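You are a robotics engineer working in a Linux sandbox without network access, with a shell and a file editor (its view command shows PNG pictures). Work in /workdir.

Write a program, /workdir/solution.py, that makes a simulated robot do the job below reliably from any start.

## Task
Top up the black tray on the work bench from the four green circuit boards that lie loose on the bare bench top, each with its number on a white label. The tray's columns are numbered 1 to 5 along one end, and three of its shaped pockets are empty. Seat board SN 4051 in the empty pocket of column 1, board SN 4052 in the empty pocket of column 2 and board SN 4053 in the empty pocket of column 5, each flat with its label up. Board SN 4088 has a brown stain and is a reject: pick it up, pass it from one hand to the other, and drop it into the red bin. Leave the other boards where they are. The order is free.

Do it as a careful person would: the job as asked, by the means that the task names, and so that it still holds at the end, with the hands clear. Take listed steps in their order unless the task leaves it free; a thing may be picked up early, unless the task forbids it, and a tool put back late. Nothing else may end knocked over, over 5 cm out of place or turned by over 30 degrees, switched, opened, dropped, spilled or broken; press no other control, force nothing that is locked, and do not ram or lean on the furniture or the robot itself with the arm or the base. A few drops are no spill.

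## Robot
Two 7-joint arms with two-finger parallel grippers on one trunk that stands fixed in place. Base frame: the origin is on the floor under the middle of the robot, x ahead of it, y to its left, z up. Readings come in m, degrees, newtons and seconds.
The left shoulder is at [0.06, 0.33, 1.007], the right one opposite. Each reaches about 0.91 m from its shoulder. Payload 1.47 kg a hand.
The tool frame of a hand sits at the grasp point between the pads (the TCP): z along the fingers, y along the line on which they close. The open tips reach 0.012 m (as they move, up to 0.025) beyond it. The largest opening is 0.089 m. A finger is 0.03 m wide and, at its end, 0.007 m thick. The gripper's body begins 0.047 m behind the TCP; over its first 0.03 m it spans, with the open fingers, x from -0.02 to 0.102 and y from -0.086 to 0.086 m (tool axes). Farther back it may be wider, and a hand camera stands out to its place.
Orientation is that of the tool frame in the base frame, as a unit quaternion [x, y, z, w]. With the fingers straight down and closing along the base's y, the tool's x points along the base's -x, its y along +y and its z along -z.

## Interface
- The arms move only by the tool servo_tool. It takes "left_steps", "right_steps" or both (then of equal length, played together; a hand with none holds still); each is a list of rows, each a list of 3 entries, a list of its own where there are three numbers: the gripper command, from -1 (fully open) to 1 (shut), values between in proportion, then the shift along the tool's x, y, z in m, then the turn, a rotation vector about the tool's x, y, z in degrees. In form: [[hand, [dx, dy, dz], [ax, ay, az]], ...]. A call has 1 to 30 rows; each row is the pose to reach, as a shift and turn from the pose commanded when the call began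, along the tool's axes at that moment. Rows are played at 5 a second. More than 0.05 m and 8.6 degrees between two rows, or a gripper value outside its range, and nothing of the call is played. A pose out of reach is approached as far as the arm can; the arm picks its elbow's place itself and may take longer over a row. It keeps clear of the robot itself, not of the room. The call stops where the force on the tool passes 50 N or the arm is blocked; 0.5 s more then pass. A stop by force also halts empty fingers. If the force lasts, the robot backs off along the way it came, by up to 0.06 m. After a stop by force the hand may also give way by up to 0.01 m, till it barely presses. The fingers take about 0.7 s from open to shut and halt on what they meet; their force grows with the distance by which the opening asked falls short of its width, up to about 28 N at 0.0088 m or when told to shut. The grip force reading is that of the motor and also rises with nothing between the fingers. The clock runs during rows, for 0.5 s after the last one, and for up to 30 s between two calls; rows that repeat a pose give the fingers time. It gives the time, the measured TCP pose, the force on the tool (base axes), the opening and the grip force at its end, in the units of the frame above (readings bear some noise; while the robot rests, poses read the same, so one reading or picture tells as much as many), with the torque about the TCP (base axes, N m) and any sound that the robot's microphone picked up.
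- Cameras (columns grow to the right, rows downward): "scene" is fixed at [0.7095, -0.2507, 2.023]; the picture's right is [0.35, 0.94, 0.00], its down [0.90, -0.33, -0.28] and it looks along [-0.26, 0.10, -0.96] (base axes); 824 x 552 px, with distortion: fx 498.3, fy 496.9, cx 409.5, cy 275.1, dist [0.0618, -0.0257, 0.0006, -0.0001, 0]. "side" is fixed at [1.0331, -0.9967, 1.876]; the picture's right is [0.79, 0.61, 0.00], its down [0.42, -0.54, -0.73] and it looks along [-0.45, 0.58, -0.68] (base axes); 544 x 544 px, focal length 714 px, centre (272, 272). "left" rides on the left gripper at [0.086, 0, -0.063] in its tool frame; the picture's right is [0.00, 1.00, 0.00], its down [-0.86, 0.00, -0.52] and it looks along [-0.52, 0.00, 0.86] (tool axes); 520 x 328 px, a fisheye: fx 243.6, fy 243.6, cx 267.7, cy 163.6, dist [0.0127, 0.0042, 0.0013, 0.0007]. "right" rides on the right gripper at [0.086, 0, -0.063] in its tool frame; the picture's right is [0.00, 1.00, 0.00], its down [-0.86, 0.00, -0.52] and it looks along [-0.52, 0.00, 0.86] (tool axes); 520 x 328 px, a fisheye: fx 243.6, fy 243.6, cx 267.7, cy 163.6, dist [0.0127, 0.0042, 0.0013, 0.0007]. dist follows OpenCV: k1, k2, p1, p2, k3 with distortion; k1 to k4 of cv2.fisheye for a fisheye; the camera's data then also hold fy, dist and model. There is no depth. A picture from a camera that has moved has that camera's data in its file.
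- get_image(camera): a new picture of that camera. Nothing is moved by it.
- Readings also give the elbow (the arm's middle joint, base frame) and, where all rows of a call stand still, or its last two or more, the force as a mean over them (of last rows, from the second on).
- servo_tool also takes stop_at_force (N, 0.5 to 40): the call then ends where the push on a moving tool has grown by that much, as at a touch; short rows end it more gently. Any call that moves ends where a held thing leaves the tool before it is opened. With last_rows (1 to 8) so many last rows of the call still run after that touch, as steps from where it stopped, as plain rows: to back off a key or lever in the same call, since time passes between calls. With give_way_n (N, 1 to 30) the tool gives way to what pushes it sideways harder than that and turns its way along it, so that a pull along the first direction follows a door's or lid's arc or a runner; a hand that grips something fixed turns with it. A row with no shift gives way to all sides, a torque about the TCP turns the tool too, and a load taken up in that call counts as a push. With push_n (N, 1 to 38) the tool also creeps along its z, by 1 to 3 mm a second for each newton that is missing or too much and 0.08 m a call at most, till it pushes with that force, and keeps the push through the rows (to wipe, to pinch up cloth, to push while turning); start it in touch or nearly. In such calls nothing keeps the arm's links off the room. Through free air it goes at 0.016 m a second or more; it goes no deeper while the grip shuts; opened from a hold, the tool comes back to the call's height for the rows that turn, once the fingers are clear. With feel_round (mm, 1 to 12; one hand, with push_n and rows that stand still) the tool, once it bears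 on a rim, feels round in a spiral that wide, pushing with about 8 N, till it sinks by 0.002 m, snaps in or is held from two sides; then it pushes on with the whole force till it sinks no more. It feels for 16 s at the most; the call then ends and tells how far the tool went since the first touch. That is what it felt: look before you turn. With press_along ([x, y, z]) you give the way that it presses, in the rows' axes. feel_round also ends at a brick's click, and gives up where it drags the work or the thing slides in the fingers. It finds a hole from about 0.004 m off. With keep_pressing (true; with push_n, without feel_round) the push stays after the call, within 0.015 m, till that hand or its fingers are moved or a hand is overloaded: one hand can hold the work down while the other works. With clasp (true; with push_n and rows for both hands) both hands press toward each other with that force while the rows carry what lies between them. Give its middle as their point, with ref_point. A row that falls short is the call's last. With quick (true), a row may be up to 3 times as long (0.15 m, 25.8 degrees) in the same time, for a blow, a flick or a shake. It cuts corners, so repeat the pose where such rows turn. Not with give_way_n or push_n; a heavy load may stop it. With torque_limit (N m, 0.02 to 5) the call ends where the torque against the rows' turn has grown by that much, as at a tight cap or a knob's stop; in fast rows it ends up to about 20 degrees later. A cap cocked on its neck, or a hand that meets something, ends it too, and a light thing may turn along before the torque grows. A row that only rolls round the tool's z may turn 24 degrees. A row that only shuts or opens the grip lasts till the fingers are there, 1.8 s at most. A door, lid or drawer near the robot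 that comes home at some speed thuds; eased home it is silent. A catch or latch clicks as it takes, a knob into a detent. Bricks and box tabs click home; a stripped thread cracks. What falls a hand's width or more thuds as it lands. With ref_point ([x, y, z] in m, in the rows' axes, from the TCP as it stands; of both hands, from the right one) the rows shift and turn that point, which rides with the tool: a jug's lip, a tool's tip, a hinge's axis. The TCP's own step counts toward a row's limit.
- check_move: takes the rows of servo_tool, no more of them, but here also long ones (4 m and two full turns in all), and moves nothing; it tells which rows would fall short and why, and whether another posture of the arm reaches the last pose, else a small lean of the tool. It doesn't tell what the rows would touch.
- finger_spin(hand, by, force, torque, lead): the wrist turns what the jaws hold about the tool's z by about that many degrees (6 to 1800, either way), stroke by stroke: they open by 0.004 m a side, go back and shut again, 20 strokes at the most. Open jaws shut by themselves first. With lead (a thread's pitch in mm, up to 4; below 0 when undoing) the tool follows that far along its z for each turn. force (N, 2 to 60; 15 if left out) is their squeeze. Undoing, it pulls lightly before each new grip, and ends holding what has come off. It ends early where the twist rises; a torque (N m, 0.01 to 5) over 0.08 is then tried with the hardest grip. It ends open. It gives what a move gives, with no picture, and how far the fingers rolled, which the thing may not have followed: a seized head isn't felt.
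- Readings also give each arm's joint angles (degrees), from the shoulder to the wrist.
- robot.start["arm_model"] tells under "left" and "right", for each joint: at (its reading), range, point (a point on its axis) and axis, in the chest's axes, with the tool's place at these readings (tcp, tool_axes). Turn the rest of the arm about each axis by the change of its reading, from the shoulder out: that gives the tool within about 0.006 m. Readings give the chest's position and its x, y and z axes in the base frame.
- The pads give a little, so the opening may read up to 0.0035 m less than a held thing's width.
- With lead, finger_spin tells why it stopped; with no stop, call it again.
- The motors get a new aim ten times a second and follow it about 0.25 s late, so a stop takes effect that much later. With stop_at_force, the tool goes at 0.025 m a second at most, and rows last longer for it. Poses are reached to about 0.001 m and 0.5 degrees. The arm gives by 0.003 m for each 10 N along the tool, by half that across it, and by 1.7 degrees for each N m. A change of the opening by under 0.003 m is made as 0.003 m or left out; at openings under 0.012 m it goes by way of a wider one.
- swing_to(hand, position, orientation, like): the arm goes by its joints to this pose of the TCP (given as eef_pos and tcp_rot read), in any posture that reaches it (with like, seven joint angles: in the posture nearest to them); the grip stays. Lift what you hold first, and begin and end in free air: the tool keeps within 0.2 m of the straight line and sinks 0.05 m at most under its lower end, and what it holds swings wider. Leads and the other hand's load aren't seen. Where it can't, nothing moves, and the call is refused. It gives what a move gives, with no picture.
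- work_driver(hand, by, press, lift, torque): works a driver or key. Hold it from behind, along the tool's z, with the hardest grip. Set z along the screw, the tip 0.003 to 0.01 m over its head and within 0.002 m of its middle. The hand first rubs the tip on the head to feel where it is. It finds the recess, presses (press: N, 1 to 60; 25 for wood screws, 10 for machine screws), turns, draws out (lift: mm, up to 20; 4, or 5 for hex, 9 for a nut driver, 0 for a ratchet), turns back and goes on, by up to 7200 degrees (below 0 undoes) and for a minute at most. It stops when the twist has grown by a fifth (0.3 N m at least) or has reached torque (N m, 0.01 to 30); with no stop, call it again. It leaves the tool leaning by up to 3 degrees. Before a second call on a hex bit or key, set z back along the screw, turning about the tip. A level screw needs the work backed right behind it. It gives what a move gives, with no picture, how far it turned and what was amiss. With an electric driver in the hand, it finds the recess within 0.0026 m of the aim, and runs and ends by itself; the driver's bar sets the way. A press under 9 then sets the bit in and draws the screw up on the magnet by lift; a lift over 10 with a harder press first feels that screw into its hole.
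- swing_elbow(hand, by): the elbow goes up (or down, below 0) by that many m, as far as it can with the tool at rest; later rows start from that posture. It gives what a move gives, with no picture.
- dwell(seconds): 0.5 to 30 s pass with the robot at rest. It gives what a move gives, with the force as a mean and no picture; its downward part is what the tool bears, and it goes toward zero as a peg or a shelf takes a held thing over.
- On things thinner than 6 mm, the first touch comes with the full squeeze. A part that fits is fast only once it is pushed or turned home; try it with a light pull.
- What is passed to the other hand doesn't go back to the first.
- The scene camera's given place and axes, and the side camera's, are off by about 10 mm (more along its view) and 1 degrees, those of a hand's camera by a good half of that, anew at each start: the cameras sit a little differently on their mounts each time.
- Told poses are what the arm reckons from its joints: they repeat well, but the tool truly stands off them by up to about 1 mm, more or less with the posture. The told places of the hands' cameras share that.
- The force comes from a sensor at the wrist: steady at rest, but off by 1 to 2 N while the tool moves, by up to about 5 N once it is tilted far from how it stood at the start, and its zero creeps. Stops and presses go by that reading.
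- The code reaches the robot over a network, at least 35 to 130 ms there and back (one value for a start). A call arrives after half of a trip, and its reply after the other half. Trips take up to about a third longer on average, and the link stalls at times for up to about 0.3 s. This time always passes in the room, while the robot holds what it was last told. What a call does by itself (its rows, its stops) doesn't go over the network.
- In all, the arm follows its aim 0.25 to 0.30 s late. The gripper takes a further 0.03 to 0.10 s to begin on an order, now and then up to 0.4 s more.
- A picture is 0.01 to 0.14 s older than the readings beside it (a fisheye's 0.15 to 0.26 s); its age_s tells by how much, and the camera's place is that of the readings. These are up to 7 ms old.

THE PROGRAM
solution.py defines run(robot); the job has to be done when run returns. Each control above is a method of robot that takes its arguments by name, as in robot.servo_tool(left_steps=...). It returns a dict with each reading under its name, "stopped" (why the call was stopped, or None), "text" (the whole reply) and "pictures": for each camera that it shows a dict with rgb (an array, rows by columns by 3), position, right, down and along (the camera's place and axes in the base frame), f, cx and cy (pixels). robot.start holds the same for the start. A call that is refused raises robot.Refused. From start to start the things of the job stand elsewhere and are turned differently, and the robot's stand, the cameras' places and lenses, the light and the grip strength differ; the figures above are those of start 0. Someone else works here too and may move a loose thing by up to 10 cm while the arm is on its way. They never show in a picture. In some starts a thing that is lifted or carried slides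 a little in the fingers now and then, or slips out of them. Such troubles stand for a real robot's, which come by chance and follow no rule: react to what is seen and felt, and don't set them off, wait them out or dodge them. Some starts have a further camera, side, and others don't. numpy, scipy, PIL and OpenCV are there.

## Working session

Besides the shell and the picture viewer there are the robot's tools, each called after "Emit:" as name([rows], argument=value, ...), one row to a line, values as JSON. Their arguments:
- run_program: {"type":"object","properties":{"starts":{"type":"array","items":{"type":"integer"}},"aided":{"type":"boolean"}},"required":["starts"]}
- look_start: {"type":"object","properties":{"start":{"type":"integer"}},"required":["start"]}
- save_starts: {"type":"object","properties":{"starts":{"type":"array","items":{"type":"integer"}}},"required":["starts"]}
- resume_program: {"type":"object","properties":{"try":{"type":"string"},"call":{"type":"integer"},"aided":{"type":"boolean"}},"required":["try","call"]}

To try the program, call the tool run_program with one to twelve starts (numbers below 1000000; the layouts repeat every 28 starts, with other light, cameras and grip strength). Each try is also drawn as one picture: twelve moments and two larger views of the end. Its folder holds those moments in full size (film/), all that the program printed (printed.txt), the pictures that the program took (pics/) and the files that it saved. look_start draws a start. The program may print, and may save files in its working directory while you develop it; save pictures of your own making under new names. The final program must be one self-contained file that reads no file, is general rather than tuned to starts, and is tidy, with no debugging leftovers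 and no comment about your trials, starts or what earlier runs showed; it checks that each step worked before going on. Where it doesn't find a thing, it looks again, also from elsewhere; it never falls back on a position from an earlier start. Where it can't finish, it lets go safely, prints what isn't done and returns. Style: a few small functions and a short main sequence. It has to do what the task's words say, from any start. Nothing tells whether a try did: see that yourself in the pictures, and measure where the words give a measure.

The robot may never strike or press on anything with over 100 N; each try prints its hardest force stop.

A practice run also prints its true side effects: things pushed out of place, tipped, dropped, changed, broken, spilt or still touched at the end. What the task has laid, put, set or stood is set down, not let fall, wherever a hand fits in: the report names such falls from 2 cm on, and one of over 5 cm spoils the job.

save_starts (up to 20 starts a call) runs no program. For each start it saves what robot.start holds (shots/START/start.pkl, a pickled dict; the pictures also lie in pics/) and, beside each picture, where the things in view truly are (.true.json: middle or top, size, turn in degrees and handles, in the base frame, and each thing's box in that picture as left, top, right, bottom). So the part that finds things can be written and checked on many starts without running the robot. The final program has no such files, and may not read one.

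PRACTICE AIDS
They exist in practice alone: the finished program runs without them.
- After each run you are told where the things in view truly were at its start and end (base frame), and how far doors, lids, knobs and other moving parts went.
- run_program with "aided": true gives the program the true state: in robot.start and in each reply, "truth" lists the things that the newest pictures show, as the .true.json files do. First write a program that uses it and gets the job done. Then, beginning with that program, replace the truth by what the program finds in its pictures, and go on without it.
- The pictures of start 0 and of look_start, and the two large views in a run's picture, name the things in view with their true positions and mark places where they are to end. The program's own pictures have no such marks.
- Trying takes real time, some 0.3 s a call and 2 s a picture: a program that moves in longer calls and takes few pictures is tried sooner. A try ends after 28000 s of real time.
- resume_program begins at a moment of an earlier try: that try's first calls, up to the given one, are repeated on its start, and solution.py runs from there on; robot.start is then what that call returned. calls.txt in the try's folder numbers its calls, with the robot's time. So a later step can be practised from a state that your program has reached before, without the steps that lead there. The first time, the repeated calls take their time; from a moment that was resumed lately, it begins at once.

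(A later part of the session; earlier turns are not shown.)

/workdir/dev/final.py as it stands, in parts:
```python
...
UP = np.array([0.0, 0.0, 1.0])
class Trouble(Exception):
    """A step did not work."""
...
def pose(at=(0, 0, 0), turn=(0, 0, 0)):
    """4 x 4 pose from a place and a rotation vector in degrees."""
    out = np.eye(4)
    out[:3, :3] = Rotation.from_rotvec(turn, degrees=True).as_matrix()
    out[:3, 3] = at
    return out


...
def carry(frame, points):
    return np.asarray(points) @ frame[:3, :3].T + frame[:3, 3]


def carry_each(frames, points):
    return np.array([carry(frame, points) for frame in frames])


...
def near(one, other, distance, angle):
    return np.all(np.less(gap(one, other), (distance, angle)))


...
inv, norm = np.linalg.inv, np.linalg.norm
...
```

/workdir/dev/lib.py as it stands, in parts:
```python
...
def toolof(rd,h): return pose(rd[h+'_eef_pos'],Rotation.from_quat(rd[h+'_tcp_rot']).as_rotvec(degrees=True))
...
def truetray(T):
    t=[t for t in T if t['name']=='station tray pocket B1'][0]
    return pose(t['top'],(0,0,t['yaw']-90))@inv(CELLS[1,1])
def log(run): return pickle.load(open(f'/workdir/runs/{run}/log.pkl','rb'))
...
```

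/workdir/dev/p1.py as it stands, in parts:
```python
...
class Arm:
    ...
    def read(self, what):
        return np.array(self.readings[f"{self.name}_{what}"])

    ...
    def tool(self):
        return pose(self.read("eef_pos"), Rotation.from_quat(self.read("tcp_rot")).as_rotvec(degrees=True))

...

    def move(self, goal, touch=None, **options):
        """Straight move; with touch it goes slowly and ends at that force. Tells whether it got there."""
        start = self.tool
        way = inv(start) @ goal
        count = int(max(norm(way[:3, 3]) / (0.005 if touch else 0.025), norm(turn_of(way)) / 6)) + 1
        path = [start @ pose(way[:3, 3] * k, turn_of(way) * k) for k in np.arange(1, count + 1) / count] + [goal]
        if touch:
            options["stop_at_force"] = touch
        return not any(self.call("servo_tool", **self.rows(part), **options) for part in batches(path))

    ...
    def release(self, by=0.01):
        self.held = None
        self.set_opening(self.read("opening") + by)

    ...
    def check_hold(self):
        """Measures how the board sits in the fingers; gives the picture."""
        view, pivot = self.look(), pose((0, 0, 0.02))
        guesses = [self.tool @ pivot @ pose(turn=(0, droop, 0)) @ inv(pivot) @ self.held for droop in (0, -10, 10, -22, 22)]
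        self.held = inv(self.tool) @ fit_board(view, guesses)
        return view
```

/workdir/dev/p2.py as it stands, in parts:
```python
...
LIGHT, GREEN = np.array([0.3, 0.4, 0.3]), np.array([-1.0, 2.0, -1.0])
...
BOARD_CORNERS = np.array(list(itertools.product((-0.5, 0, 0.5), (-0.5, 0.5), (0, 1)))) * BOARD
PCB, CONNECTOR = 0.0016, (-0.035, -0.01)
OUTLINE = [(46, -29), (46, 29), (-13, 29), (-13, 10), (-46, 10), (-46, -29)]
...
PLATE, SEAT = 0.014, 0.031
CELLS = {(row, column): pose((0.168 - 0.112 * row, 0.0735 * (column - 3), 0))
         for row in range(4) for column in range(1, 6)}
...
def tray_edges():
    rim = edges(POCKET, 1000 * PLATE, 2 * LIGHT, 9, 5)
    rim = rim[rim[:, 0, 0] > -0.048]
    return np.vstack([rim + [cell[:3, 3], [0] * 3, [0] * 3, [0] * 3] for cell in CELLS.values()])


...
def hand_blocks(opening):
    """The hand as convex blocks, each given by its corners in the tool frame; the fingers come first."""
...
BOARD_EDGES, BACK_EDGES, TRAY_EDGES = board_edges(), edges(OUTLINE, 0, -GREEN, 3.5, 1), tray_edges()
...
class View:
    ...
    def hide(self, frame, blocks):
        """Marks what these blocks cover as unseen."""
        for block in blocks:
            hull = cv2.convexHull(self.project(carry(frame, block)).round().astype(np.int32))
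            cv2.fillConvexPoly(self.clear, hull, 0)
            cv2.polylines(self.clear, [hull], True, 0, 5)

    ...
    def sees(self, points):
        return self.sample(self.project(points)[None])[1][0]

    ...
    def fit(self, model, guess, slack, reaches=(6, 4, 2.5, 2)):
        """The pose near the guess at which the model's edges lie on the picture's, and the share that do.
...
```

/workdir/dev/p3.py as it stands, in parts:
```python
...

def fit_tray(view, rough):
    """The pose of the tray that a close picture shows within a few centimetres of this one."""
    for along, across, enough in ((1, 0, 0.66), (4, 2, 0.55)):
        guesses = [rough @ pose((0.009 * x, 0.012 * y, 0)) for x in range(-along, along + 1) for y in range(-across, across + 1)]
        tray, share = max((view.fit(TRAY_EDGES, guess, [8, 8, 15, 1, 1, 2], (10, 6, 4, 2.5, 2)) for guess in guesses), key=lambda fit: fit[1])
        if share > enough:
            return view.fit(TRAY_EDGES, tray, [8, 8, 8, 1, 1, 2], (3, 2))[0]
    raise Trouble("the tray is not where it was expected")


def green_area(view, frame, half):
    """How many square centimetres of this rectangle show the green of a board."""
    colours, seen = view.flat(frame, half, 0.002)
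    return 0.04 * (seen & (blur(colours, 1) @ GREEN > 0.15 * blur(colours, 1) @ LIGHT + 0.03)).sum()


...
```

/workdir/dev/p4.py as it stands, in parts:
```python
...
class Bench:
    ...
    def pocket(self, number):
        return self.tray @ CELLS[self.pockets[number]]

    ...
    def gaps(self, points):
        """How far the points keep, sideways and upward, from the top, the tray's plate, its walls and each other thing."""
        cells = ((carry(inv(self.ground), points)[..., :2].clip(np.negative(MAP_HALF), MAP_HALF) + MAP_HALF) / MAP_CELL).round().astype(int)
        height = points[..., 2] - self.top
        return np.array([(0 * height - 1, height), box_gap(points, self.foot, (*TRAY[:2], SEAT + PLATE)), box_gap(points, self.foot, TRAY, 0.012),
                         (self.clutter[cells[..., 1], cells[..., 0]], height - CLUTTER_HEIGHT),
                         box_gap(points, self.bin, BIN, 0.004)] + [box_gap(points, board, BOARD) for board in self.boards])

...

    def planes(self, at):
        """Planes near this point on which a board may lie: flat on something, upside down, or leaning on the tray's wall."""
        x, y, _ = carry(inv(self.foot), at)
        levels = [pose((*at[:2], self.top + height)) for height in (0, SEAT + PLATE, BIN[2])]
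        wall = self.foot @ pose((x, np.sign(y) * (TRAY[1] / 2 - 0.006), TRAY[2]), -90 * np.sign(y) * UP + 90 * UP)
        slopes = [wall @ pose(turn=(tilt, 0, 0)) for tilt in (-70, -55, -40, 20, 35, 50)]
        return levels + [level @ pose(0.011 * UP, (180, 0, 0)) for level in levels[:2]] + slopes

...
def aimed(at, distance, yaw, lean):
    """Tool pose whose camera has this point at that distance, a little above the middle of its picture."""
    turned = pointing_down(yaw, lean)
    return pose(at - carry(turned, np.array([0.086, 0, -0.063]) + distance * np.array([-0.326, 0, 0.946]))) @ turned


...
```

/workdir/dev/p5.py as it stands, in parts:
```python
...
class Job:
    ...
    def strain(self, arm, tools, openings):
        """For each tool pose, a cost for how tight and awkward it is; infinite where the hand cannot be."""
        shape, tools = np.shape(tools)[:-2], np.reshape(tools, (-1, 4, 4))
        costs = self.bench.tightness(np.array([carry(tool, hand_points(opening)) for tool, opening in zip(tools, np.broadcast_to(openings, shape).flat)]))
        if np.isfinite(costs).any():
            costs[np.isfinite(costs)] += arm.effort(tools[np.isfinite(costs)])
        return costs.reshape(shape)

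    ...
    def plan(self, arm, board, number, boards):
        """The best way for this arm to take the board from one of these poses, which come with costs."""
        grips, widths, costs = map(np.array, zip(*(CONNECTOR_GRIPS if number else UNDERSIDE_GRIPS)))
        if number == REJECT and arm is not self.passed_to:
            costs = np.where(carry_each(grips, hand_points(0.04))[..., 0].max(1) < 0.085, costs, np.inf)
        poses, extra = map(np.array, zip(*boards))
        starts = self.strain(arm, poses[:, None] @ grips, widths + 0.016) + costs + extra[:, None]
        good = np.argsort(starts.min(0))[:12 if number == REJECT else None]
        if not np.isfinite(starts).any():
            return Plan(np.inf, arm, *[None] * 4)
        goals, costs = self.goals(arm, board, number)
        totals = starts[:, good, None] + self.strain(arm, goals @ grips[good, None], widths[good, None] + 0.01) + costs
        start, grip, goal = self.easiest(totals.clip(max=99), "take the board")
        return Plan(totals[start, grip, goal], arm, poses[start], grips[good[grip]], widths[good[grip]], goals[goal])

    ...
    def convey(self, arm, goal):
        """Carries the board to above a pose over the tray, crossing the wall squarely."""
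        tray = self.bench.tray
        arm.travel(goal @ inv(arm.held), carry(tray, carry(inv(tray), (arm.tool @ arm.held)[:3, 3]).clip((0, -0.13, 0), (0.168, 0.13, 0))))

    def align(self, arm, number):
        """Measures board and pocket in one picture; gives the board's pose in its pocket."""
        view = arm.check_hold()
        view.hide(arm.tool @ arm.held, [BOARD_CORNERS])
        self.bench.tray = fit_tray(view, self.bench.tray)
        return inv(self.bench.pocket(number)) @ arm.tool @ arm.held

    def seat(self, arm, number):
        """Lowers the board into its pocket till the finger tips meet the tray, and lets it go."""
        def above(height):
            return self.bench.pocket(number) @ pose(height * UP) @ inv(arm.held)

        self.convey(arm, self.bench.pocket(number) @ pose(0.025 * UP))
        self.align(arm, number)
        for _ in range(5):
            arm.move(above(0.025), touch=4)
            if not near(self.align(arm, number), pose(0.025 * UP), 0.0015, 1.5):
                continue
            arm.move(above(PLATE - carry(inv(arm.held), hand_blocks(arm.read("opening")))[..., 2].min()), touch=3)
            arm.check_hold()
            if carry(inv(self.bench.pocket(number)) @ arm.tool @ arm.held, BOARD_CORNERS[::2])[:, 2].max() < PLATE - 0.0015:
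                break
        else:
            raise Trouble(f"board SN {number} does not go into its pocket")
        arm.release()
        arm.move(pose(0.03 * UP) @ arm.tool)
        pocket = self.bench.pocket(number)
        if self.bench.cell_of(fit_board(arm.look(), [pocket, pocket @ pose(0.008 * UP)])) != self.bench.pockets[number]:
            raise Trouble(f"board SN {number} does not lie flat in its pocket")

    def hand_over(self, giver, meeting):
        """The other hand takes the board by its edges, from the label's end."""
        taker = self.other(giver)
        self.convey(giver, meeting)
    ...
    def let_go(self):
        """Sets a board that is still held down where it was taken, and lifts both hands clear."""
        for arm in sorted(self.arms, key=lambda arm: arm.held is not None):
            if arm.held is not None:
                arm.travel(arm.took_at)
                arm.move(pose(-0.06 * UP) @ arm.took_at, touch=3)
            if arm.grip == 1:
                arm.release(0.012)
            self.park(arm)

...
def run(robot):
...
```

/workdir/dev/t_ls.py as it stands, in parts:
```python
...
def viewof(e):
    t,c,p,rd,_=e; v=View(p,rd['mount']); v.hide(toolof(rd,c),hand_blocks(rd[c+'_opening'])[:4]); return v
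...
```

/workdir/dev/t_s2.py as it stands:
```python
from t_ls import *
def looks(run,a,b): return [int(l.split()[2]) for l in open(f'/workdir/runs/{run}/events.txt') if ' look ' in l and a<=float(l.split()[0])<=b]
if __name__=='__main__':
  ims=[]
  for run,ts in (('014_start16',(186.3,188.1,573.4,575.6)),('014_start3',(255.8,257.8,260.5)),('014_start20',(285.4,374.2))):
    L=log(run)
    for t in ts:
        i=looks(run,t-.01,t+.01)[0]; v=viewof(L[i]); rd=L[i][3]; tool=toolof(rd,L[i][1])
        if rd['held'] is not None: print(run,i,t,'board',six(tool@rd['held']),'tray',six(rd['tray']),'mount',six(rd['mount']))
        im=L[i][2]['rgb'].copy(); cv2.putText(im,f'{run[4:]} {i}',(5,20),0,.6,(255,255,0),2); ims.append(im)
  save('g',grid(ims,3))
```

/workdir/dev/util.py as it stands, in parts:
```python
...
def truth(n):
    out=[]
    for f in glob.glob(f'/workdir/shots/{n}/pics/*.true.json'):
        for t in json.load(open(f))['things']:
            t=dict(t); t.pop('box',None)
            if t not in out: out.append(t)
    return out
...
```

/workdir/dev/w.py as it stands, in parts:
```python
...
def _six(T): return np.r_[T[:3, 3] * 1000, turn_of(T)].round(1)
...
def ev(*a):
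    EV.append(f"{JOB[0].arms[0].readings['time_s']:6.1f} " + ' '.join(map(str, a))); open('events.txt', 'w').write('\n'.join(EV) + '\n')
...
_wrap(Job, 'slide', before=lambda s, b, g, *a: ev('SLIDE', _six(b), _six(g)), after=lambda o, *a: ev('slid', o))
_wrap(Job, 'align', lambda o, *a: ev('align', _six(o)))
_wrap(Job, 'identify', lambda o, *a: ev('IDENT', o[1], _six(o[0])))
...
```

```bash
cd /workdir/dev; cat > ed.py <<'E'
class Ed:
    def __init__(s,f): s.f=f; s.s=open(f).read()
    def rep(s,a,b):
        assert s.s.count(a)==1,(s.s.count(a),a); s.s=s.s.replace(a,b); return s
    def span(s,a,b,new):
        i=s.s.index(a); j=s.s.index(b,i) if b else len(s.s); s.s=s.s[:i]+new+s.s[j:]; return s
    def save(s): open(s.f,'w').write(s.s)
E
python - <<'E'
from ed import Ed
Ed('p2.py').rep('''2 * LIGHT, 9, 5)
    rim = rim[rim[:, 0, 0] > -0.048]
''','''2 * LIGHT, 7, 4)
    rim = rim[norm(rim[:, 0, :2] - (-0.048, CONNECTOR[1]), axis=1) > 0.011]
''').rep("0.0016, (-0.035, -0.01)","0.0016, (-0.034, -0.01)").rep('''CELLS = {(row''','''CAMERA = np.array([0.086, 0, -0.063])
CELLS = {(row''').save()
Ed('p3.py').span('def fit_tray','def green_area','''def fit_tray(view, rough):
    """The pose of the tray near this one, from the pocket rims whose inner wall the camera sees."""
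    toward = carry(inv(rough), view.camera[:3, 3]) - TRAY_EDGES[:, 0]
    rims = TRAY_EDGES[(toward * TRAY_EDGES[:, 2]).sum(1) < 0.15 * toward[:, 2]]
    for along, across, enough in ((0, 0, 0.8), (4, 2, 0.7)):
        guesses = [rough @ pose((0.009 * x, 0.012 * y, 0)) for x in range(-along, along + 1) for y in range(-across, across + 1)]
        tray, share = max((view.fit(rims, guess, [8, 8, 15, 1, 1, 2], (10, 6, 4, 2.5, 2)) for guess in guesses), key=lambda fit: fit[1])
        if share > enough:
            return view.fit(rims, tray, [8, 8, 8, 1, 1, 2], (3, 2))[0]
    raise Trouble("the tray is not where it was expected")


''').save()
Ed('p4.py').rep('''    def planes(self, at):''','''    def blindness(self, boards, grips):
        """For each board pose and grip, a cost for how much of the board is hidden from the hand's camera."""
        way = np.linspace(0.1, 0.7, 7)[:, None, None, None]
        lines = way * carry_each(grips, [CAMERA]) + (1 - way) * (BOARD_CORNERS[4::2] * 0.9)
        return 6 * (self.gaps(carry_each(boards, lines))[2:].max(1).min((0, 2)) < 0).mean(-1)

    def planes(self, at):''').rep("np.array([0.086, 0, -0.063]) + distance","CAMERA + distance").save()
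e=Ed('p1.py')
e.s=e.s.replace('took_at','refuge')
e.rep('''    def move(self, goal, touch=None, **options):
        """Straight move; with touch it goes slowly and ends at that force. Tells whether it got there."""''','''    def move(self, goal, touch=None, **options):
        """Straight move; with touch it ends at that force, and the lighter that is, the slower it goes. Tells whether it got there."""''').rep("(0.005 if touch else 0.025)","(min(0.005, 0.0003 * touch ** 2) if touch else 0.025)").save()
e=Ed('p5.py')
e.s=e.s.replace('took_at','refuge')
e.rep("+ costs + extra[:, None]","+ self.bench.blindness(poses, grips) + costs + extra[:, None]")
e.rep('''        totals = starts[:, good, None] + self.strain(arm, goals @ grips[good, None], widths[good, None] + 0.01) + costs
''','''        ends = self.strain(arm, goals @ grips[good, None], widths[good, None] + 0.01) + self.bench.blindness(goals, grips[good]).T + costs
        totals = starts[:, good, None] + ends
''')
e.rep('''clip((0, -0.13, 0), (0.168, 0.13, 0))))
''','''clip((0, -0.13, 0), (0.168, 0.13, 0))))
        arm.refuge = arm.tool
''')
e.span('    def align(','        arm.release()\n','''    def align(self, arm, number):
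        """Measures board and pocket in one picture; gives the board's pose and the camera's place, from the pocket."""
        view = arm.check_hold()
        view.hide(arm.tool @ arm.held, [BOARD_CORNERS])
        self.bench.tray = fit_tray(view, self.bench.tray)
        back = inv(self.bench.pocket(number))
        return back @ arm.tool @ arm.held, carry(back, view.camera[:3, 3])

    def seat(self, arm, number):
        """Lowers the board into its pocket till the finger tips meet the tray, and lets it go.

        If it lands on the rim, its height is known, and with that how far off it was seen."""
        def above(height):
            return self.bench.pocket(number) @ pose(height * UP - miss) @ inv(arm.held)

        miss = np.zeros(3)
        self.convey(arm, self.bench.pocket(number) @ pose(0.025 * UP))
        self.align(arm, number)
        for tries in range(8):
            arm.move(above(0.025), touch=4)
            if not near(self.align(arm, number)[0], pose(0.025 * UP - miss), 0.0025, 2):
                continue
            bottom = above(PLATE - carry(inv(arm.held), hand_blocks(arm.read("opening")))[..., 2].min())
            arm.move(bottom, touch=3)
            if arm.tool[2, 3] < bottom[2, 3] + 0.0035:
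                break
            board, camera = self.align(arm, number)
            ray = board[:3, 3] - camera
            miss = ray / ray[2] * np.clip(PLATE - carry(board, BOARD_CORNERS)[:, 2].min(), -0.003, 0.003)
            miss = (miss + self.chance.uniform(-0.0003, 0.0003, 3) * tries) * (1, 1, 0)
        else:
            raise Trouble(f"board SN {number} does not go into its pocket")
''')
e.rep('''"""Sets a board that is still held down where it was taken, and lifts both hands clear."""''','''"""Sets down a board that is still held, at the last safe place, and lifts both hands clear."""''')
e.save()
Ed('w.py').rep("ev('align', _six(o))","ev('align', _six(o[0]))").save()
E
sh mk.sh; cat > t_tr2.py <<'E'
from t_s2 import *
from multiprocessing import Pool
RUNS=['013_start1','013_start14','014_start3','014_start5','014_start9','014_start16','014_start20','014_start0']
def one(run):
    L=log(run); n=int(run.split('start')[1]); true=truetray(truth(n%28)); out=[]
    for i,e in enumerate(L):
        rd=e[3]
        if e[0]=='scene' or rd['who'][1] not in('align','survey') or e[0]=='scene': continue
        v=viewof(e); tool=toolof(rd,e[1])
        if rd['held'] is not None: v.hide(tool@rd['held'],[BOARD_CORNERS])
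        at=tool[:3,3]; at[2]=.925
        try: T=fit_tray(v,rd['tray'])
        except Trouble: print('FAIL',run,i); continue
        out.append(1000*(carry(T@inv(true),at)-at))
        if norm(out[-1])>3.5: print(run,i,out[-1].round(1))
    return out
R=np.array(sum(Pool(2).map(one,RUNS),[])); print(len(R),np.sqrt((R**2).mean(0)))
E
python t_tr2.py; python t_plan.py 20 3 16
```

```text
1130 final.py
123 [1.1049 1.2469 0.9165]
20 53 l   90/ 40  4.6 | 51 the board cannot be taken where it lies | 51 l   90/-10  2.0 | 88 l  -90/-10  7.6 at [150.  80.] y-130 p45 6s
 3 53 r   90/  0  1.1 | 51 SLIDE l 0       | 51 l   90/  0  1.1 | 88 l    0/  0  1.3 at [150.  80.] y-50 p45 10s
16 53 r   90/ 10 18.0 | 51 l   90/ 10  1.4 | 51 l    0/-10  0.7 | 88 l    0/  0  1.1 at [150.   0.] y-50 p45 12s
```

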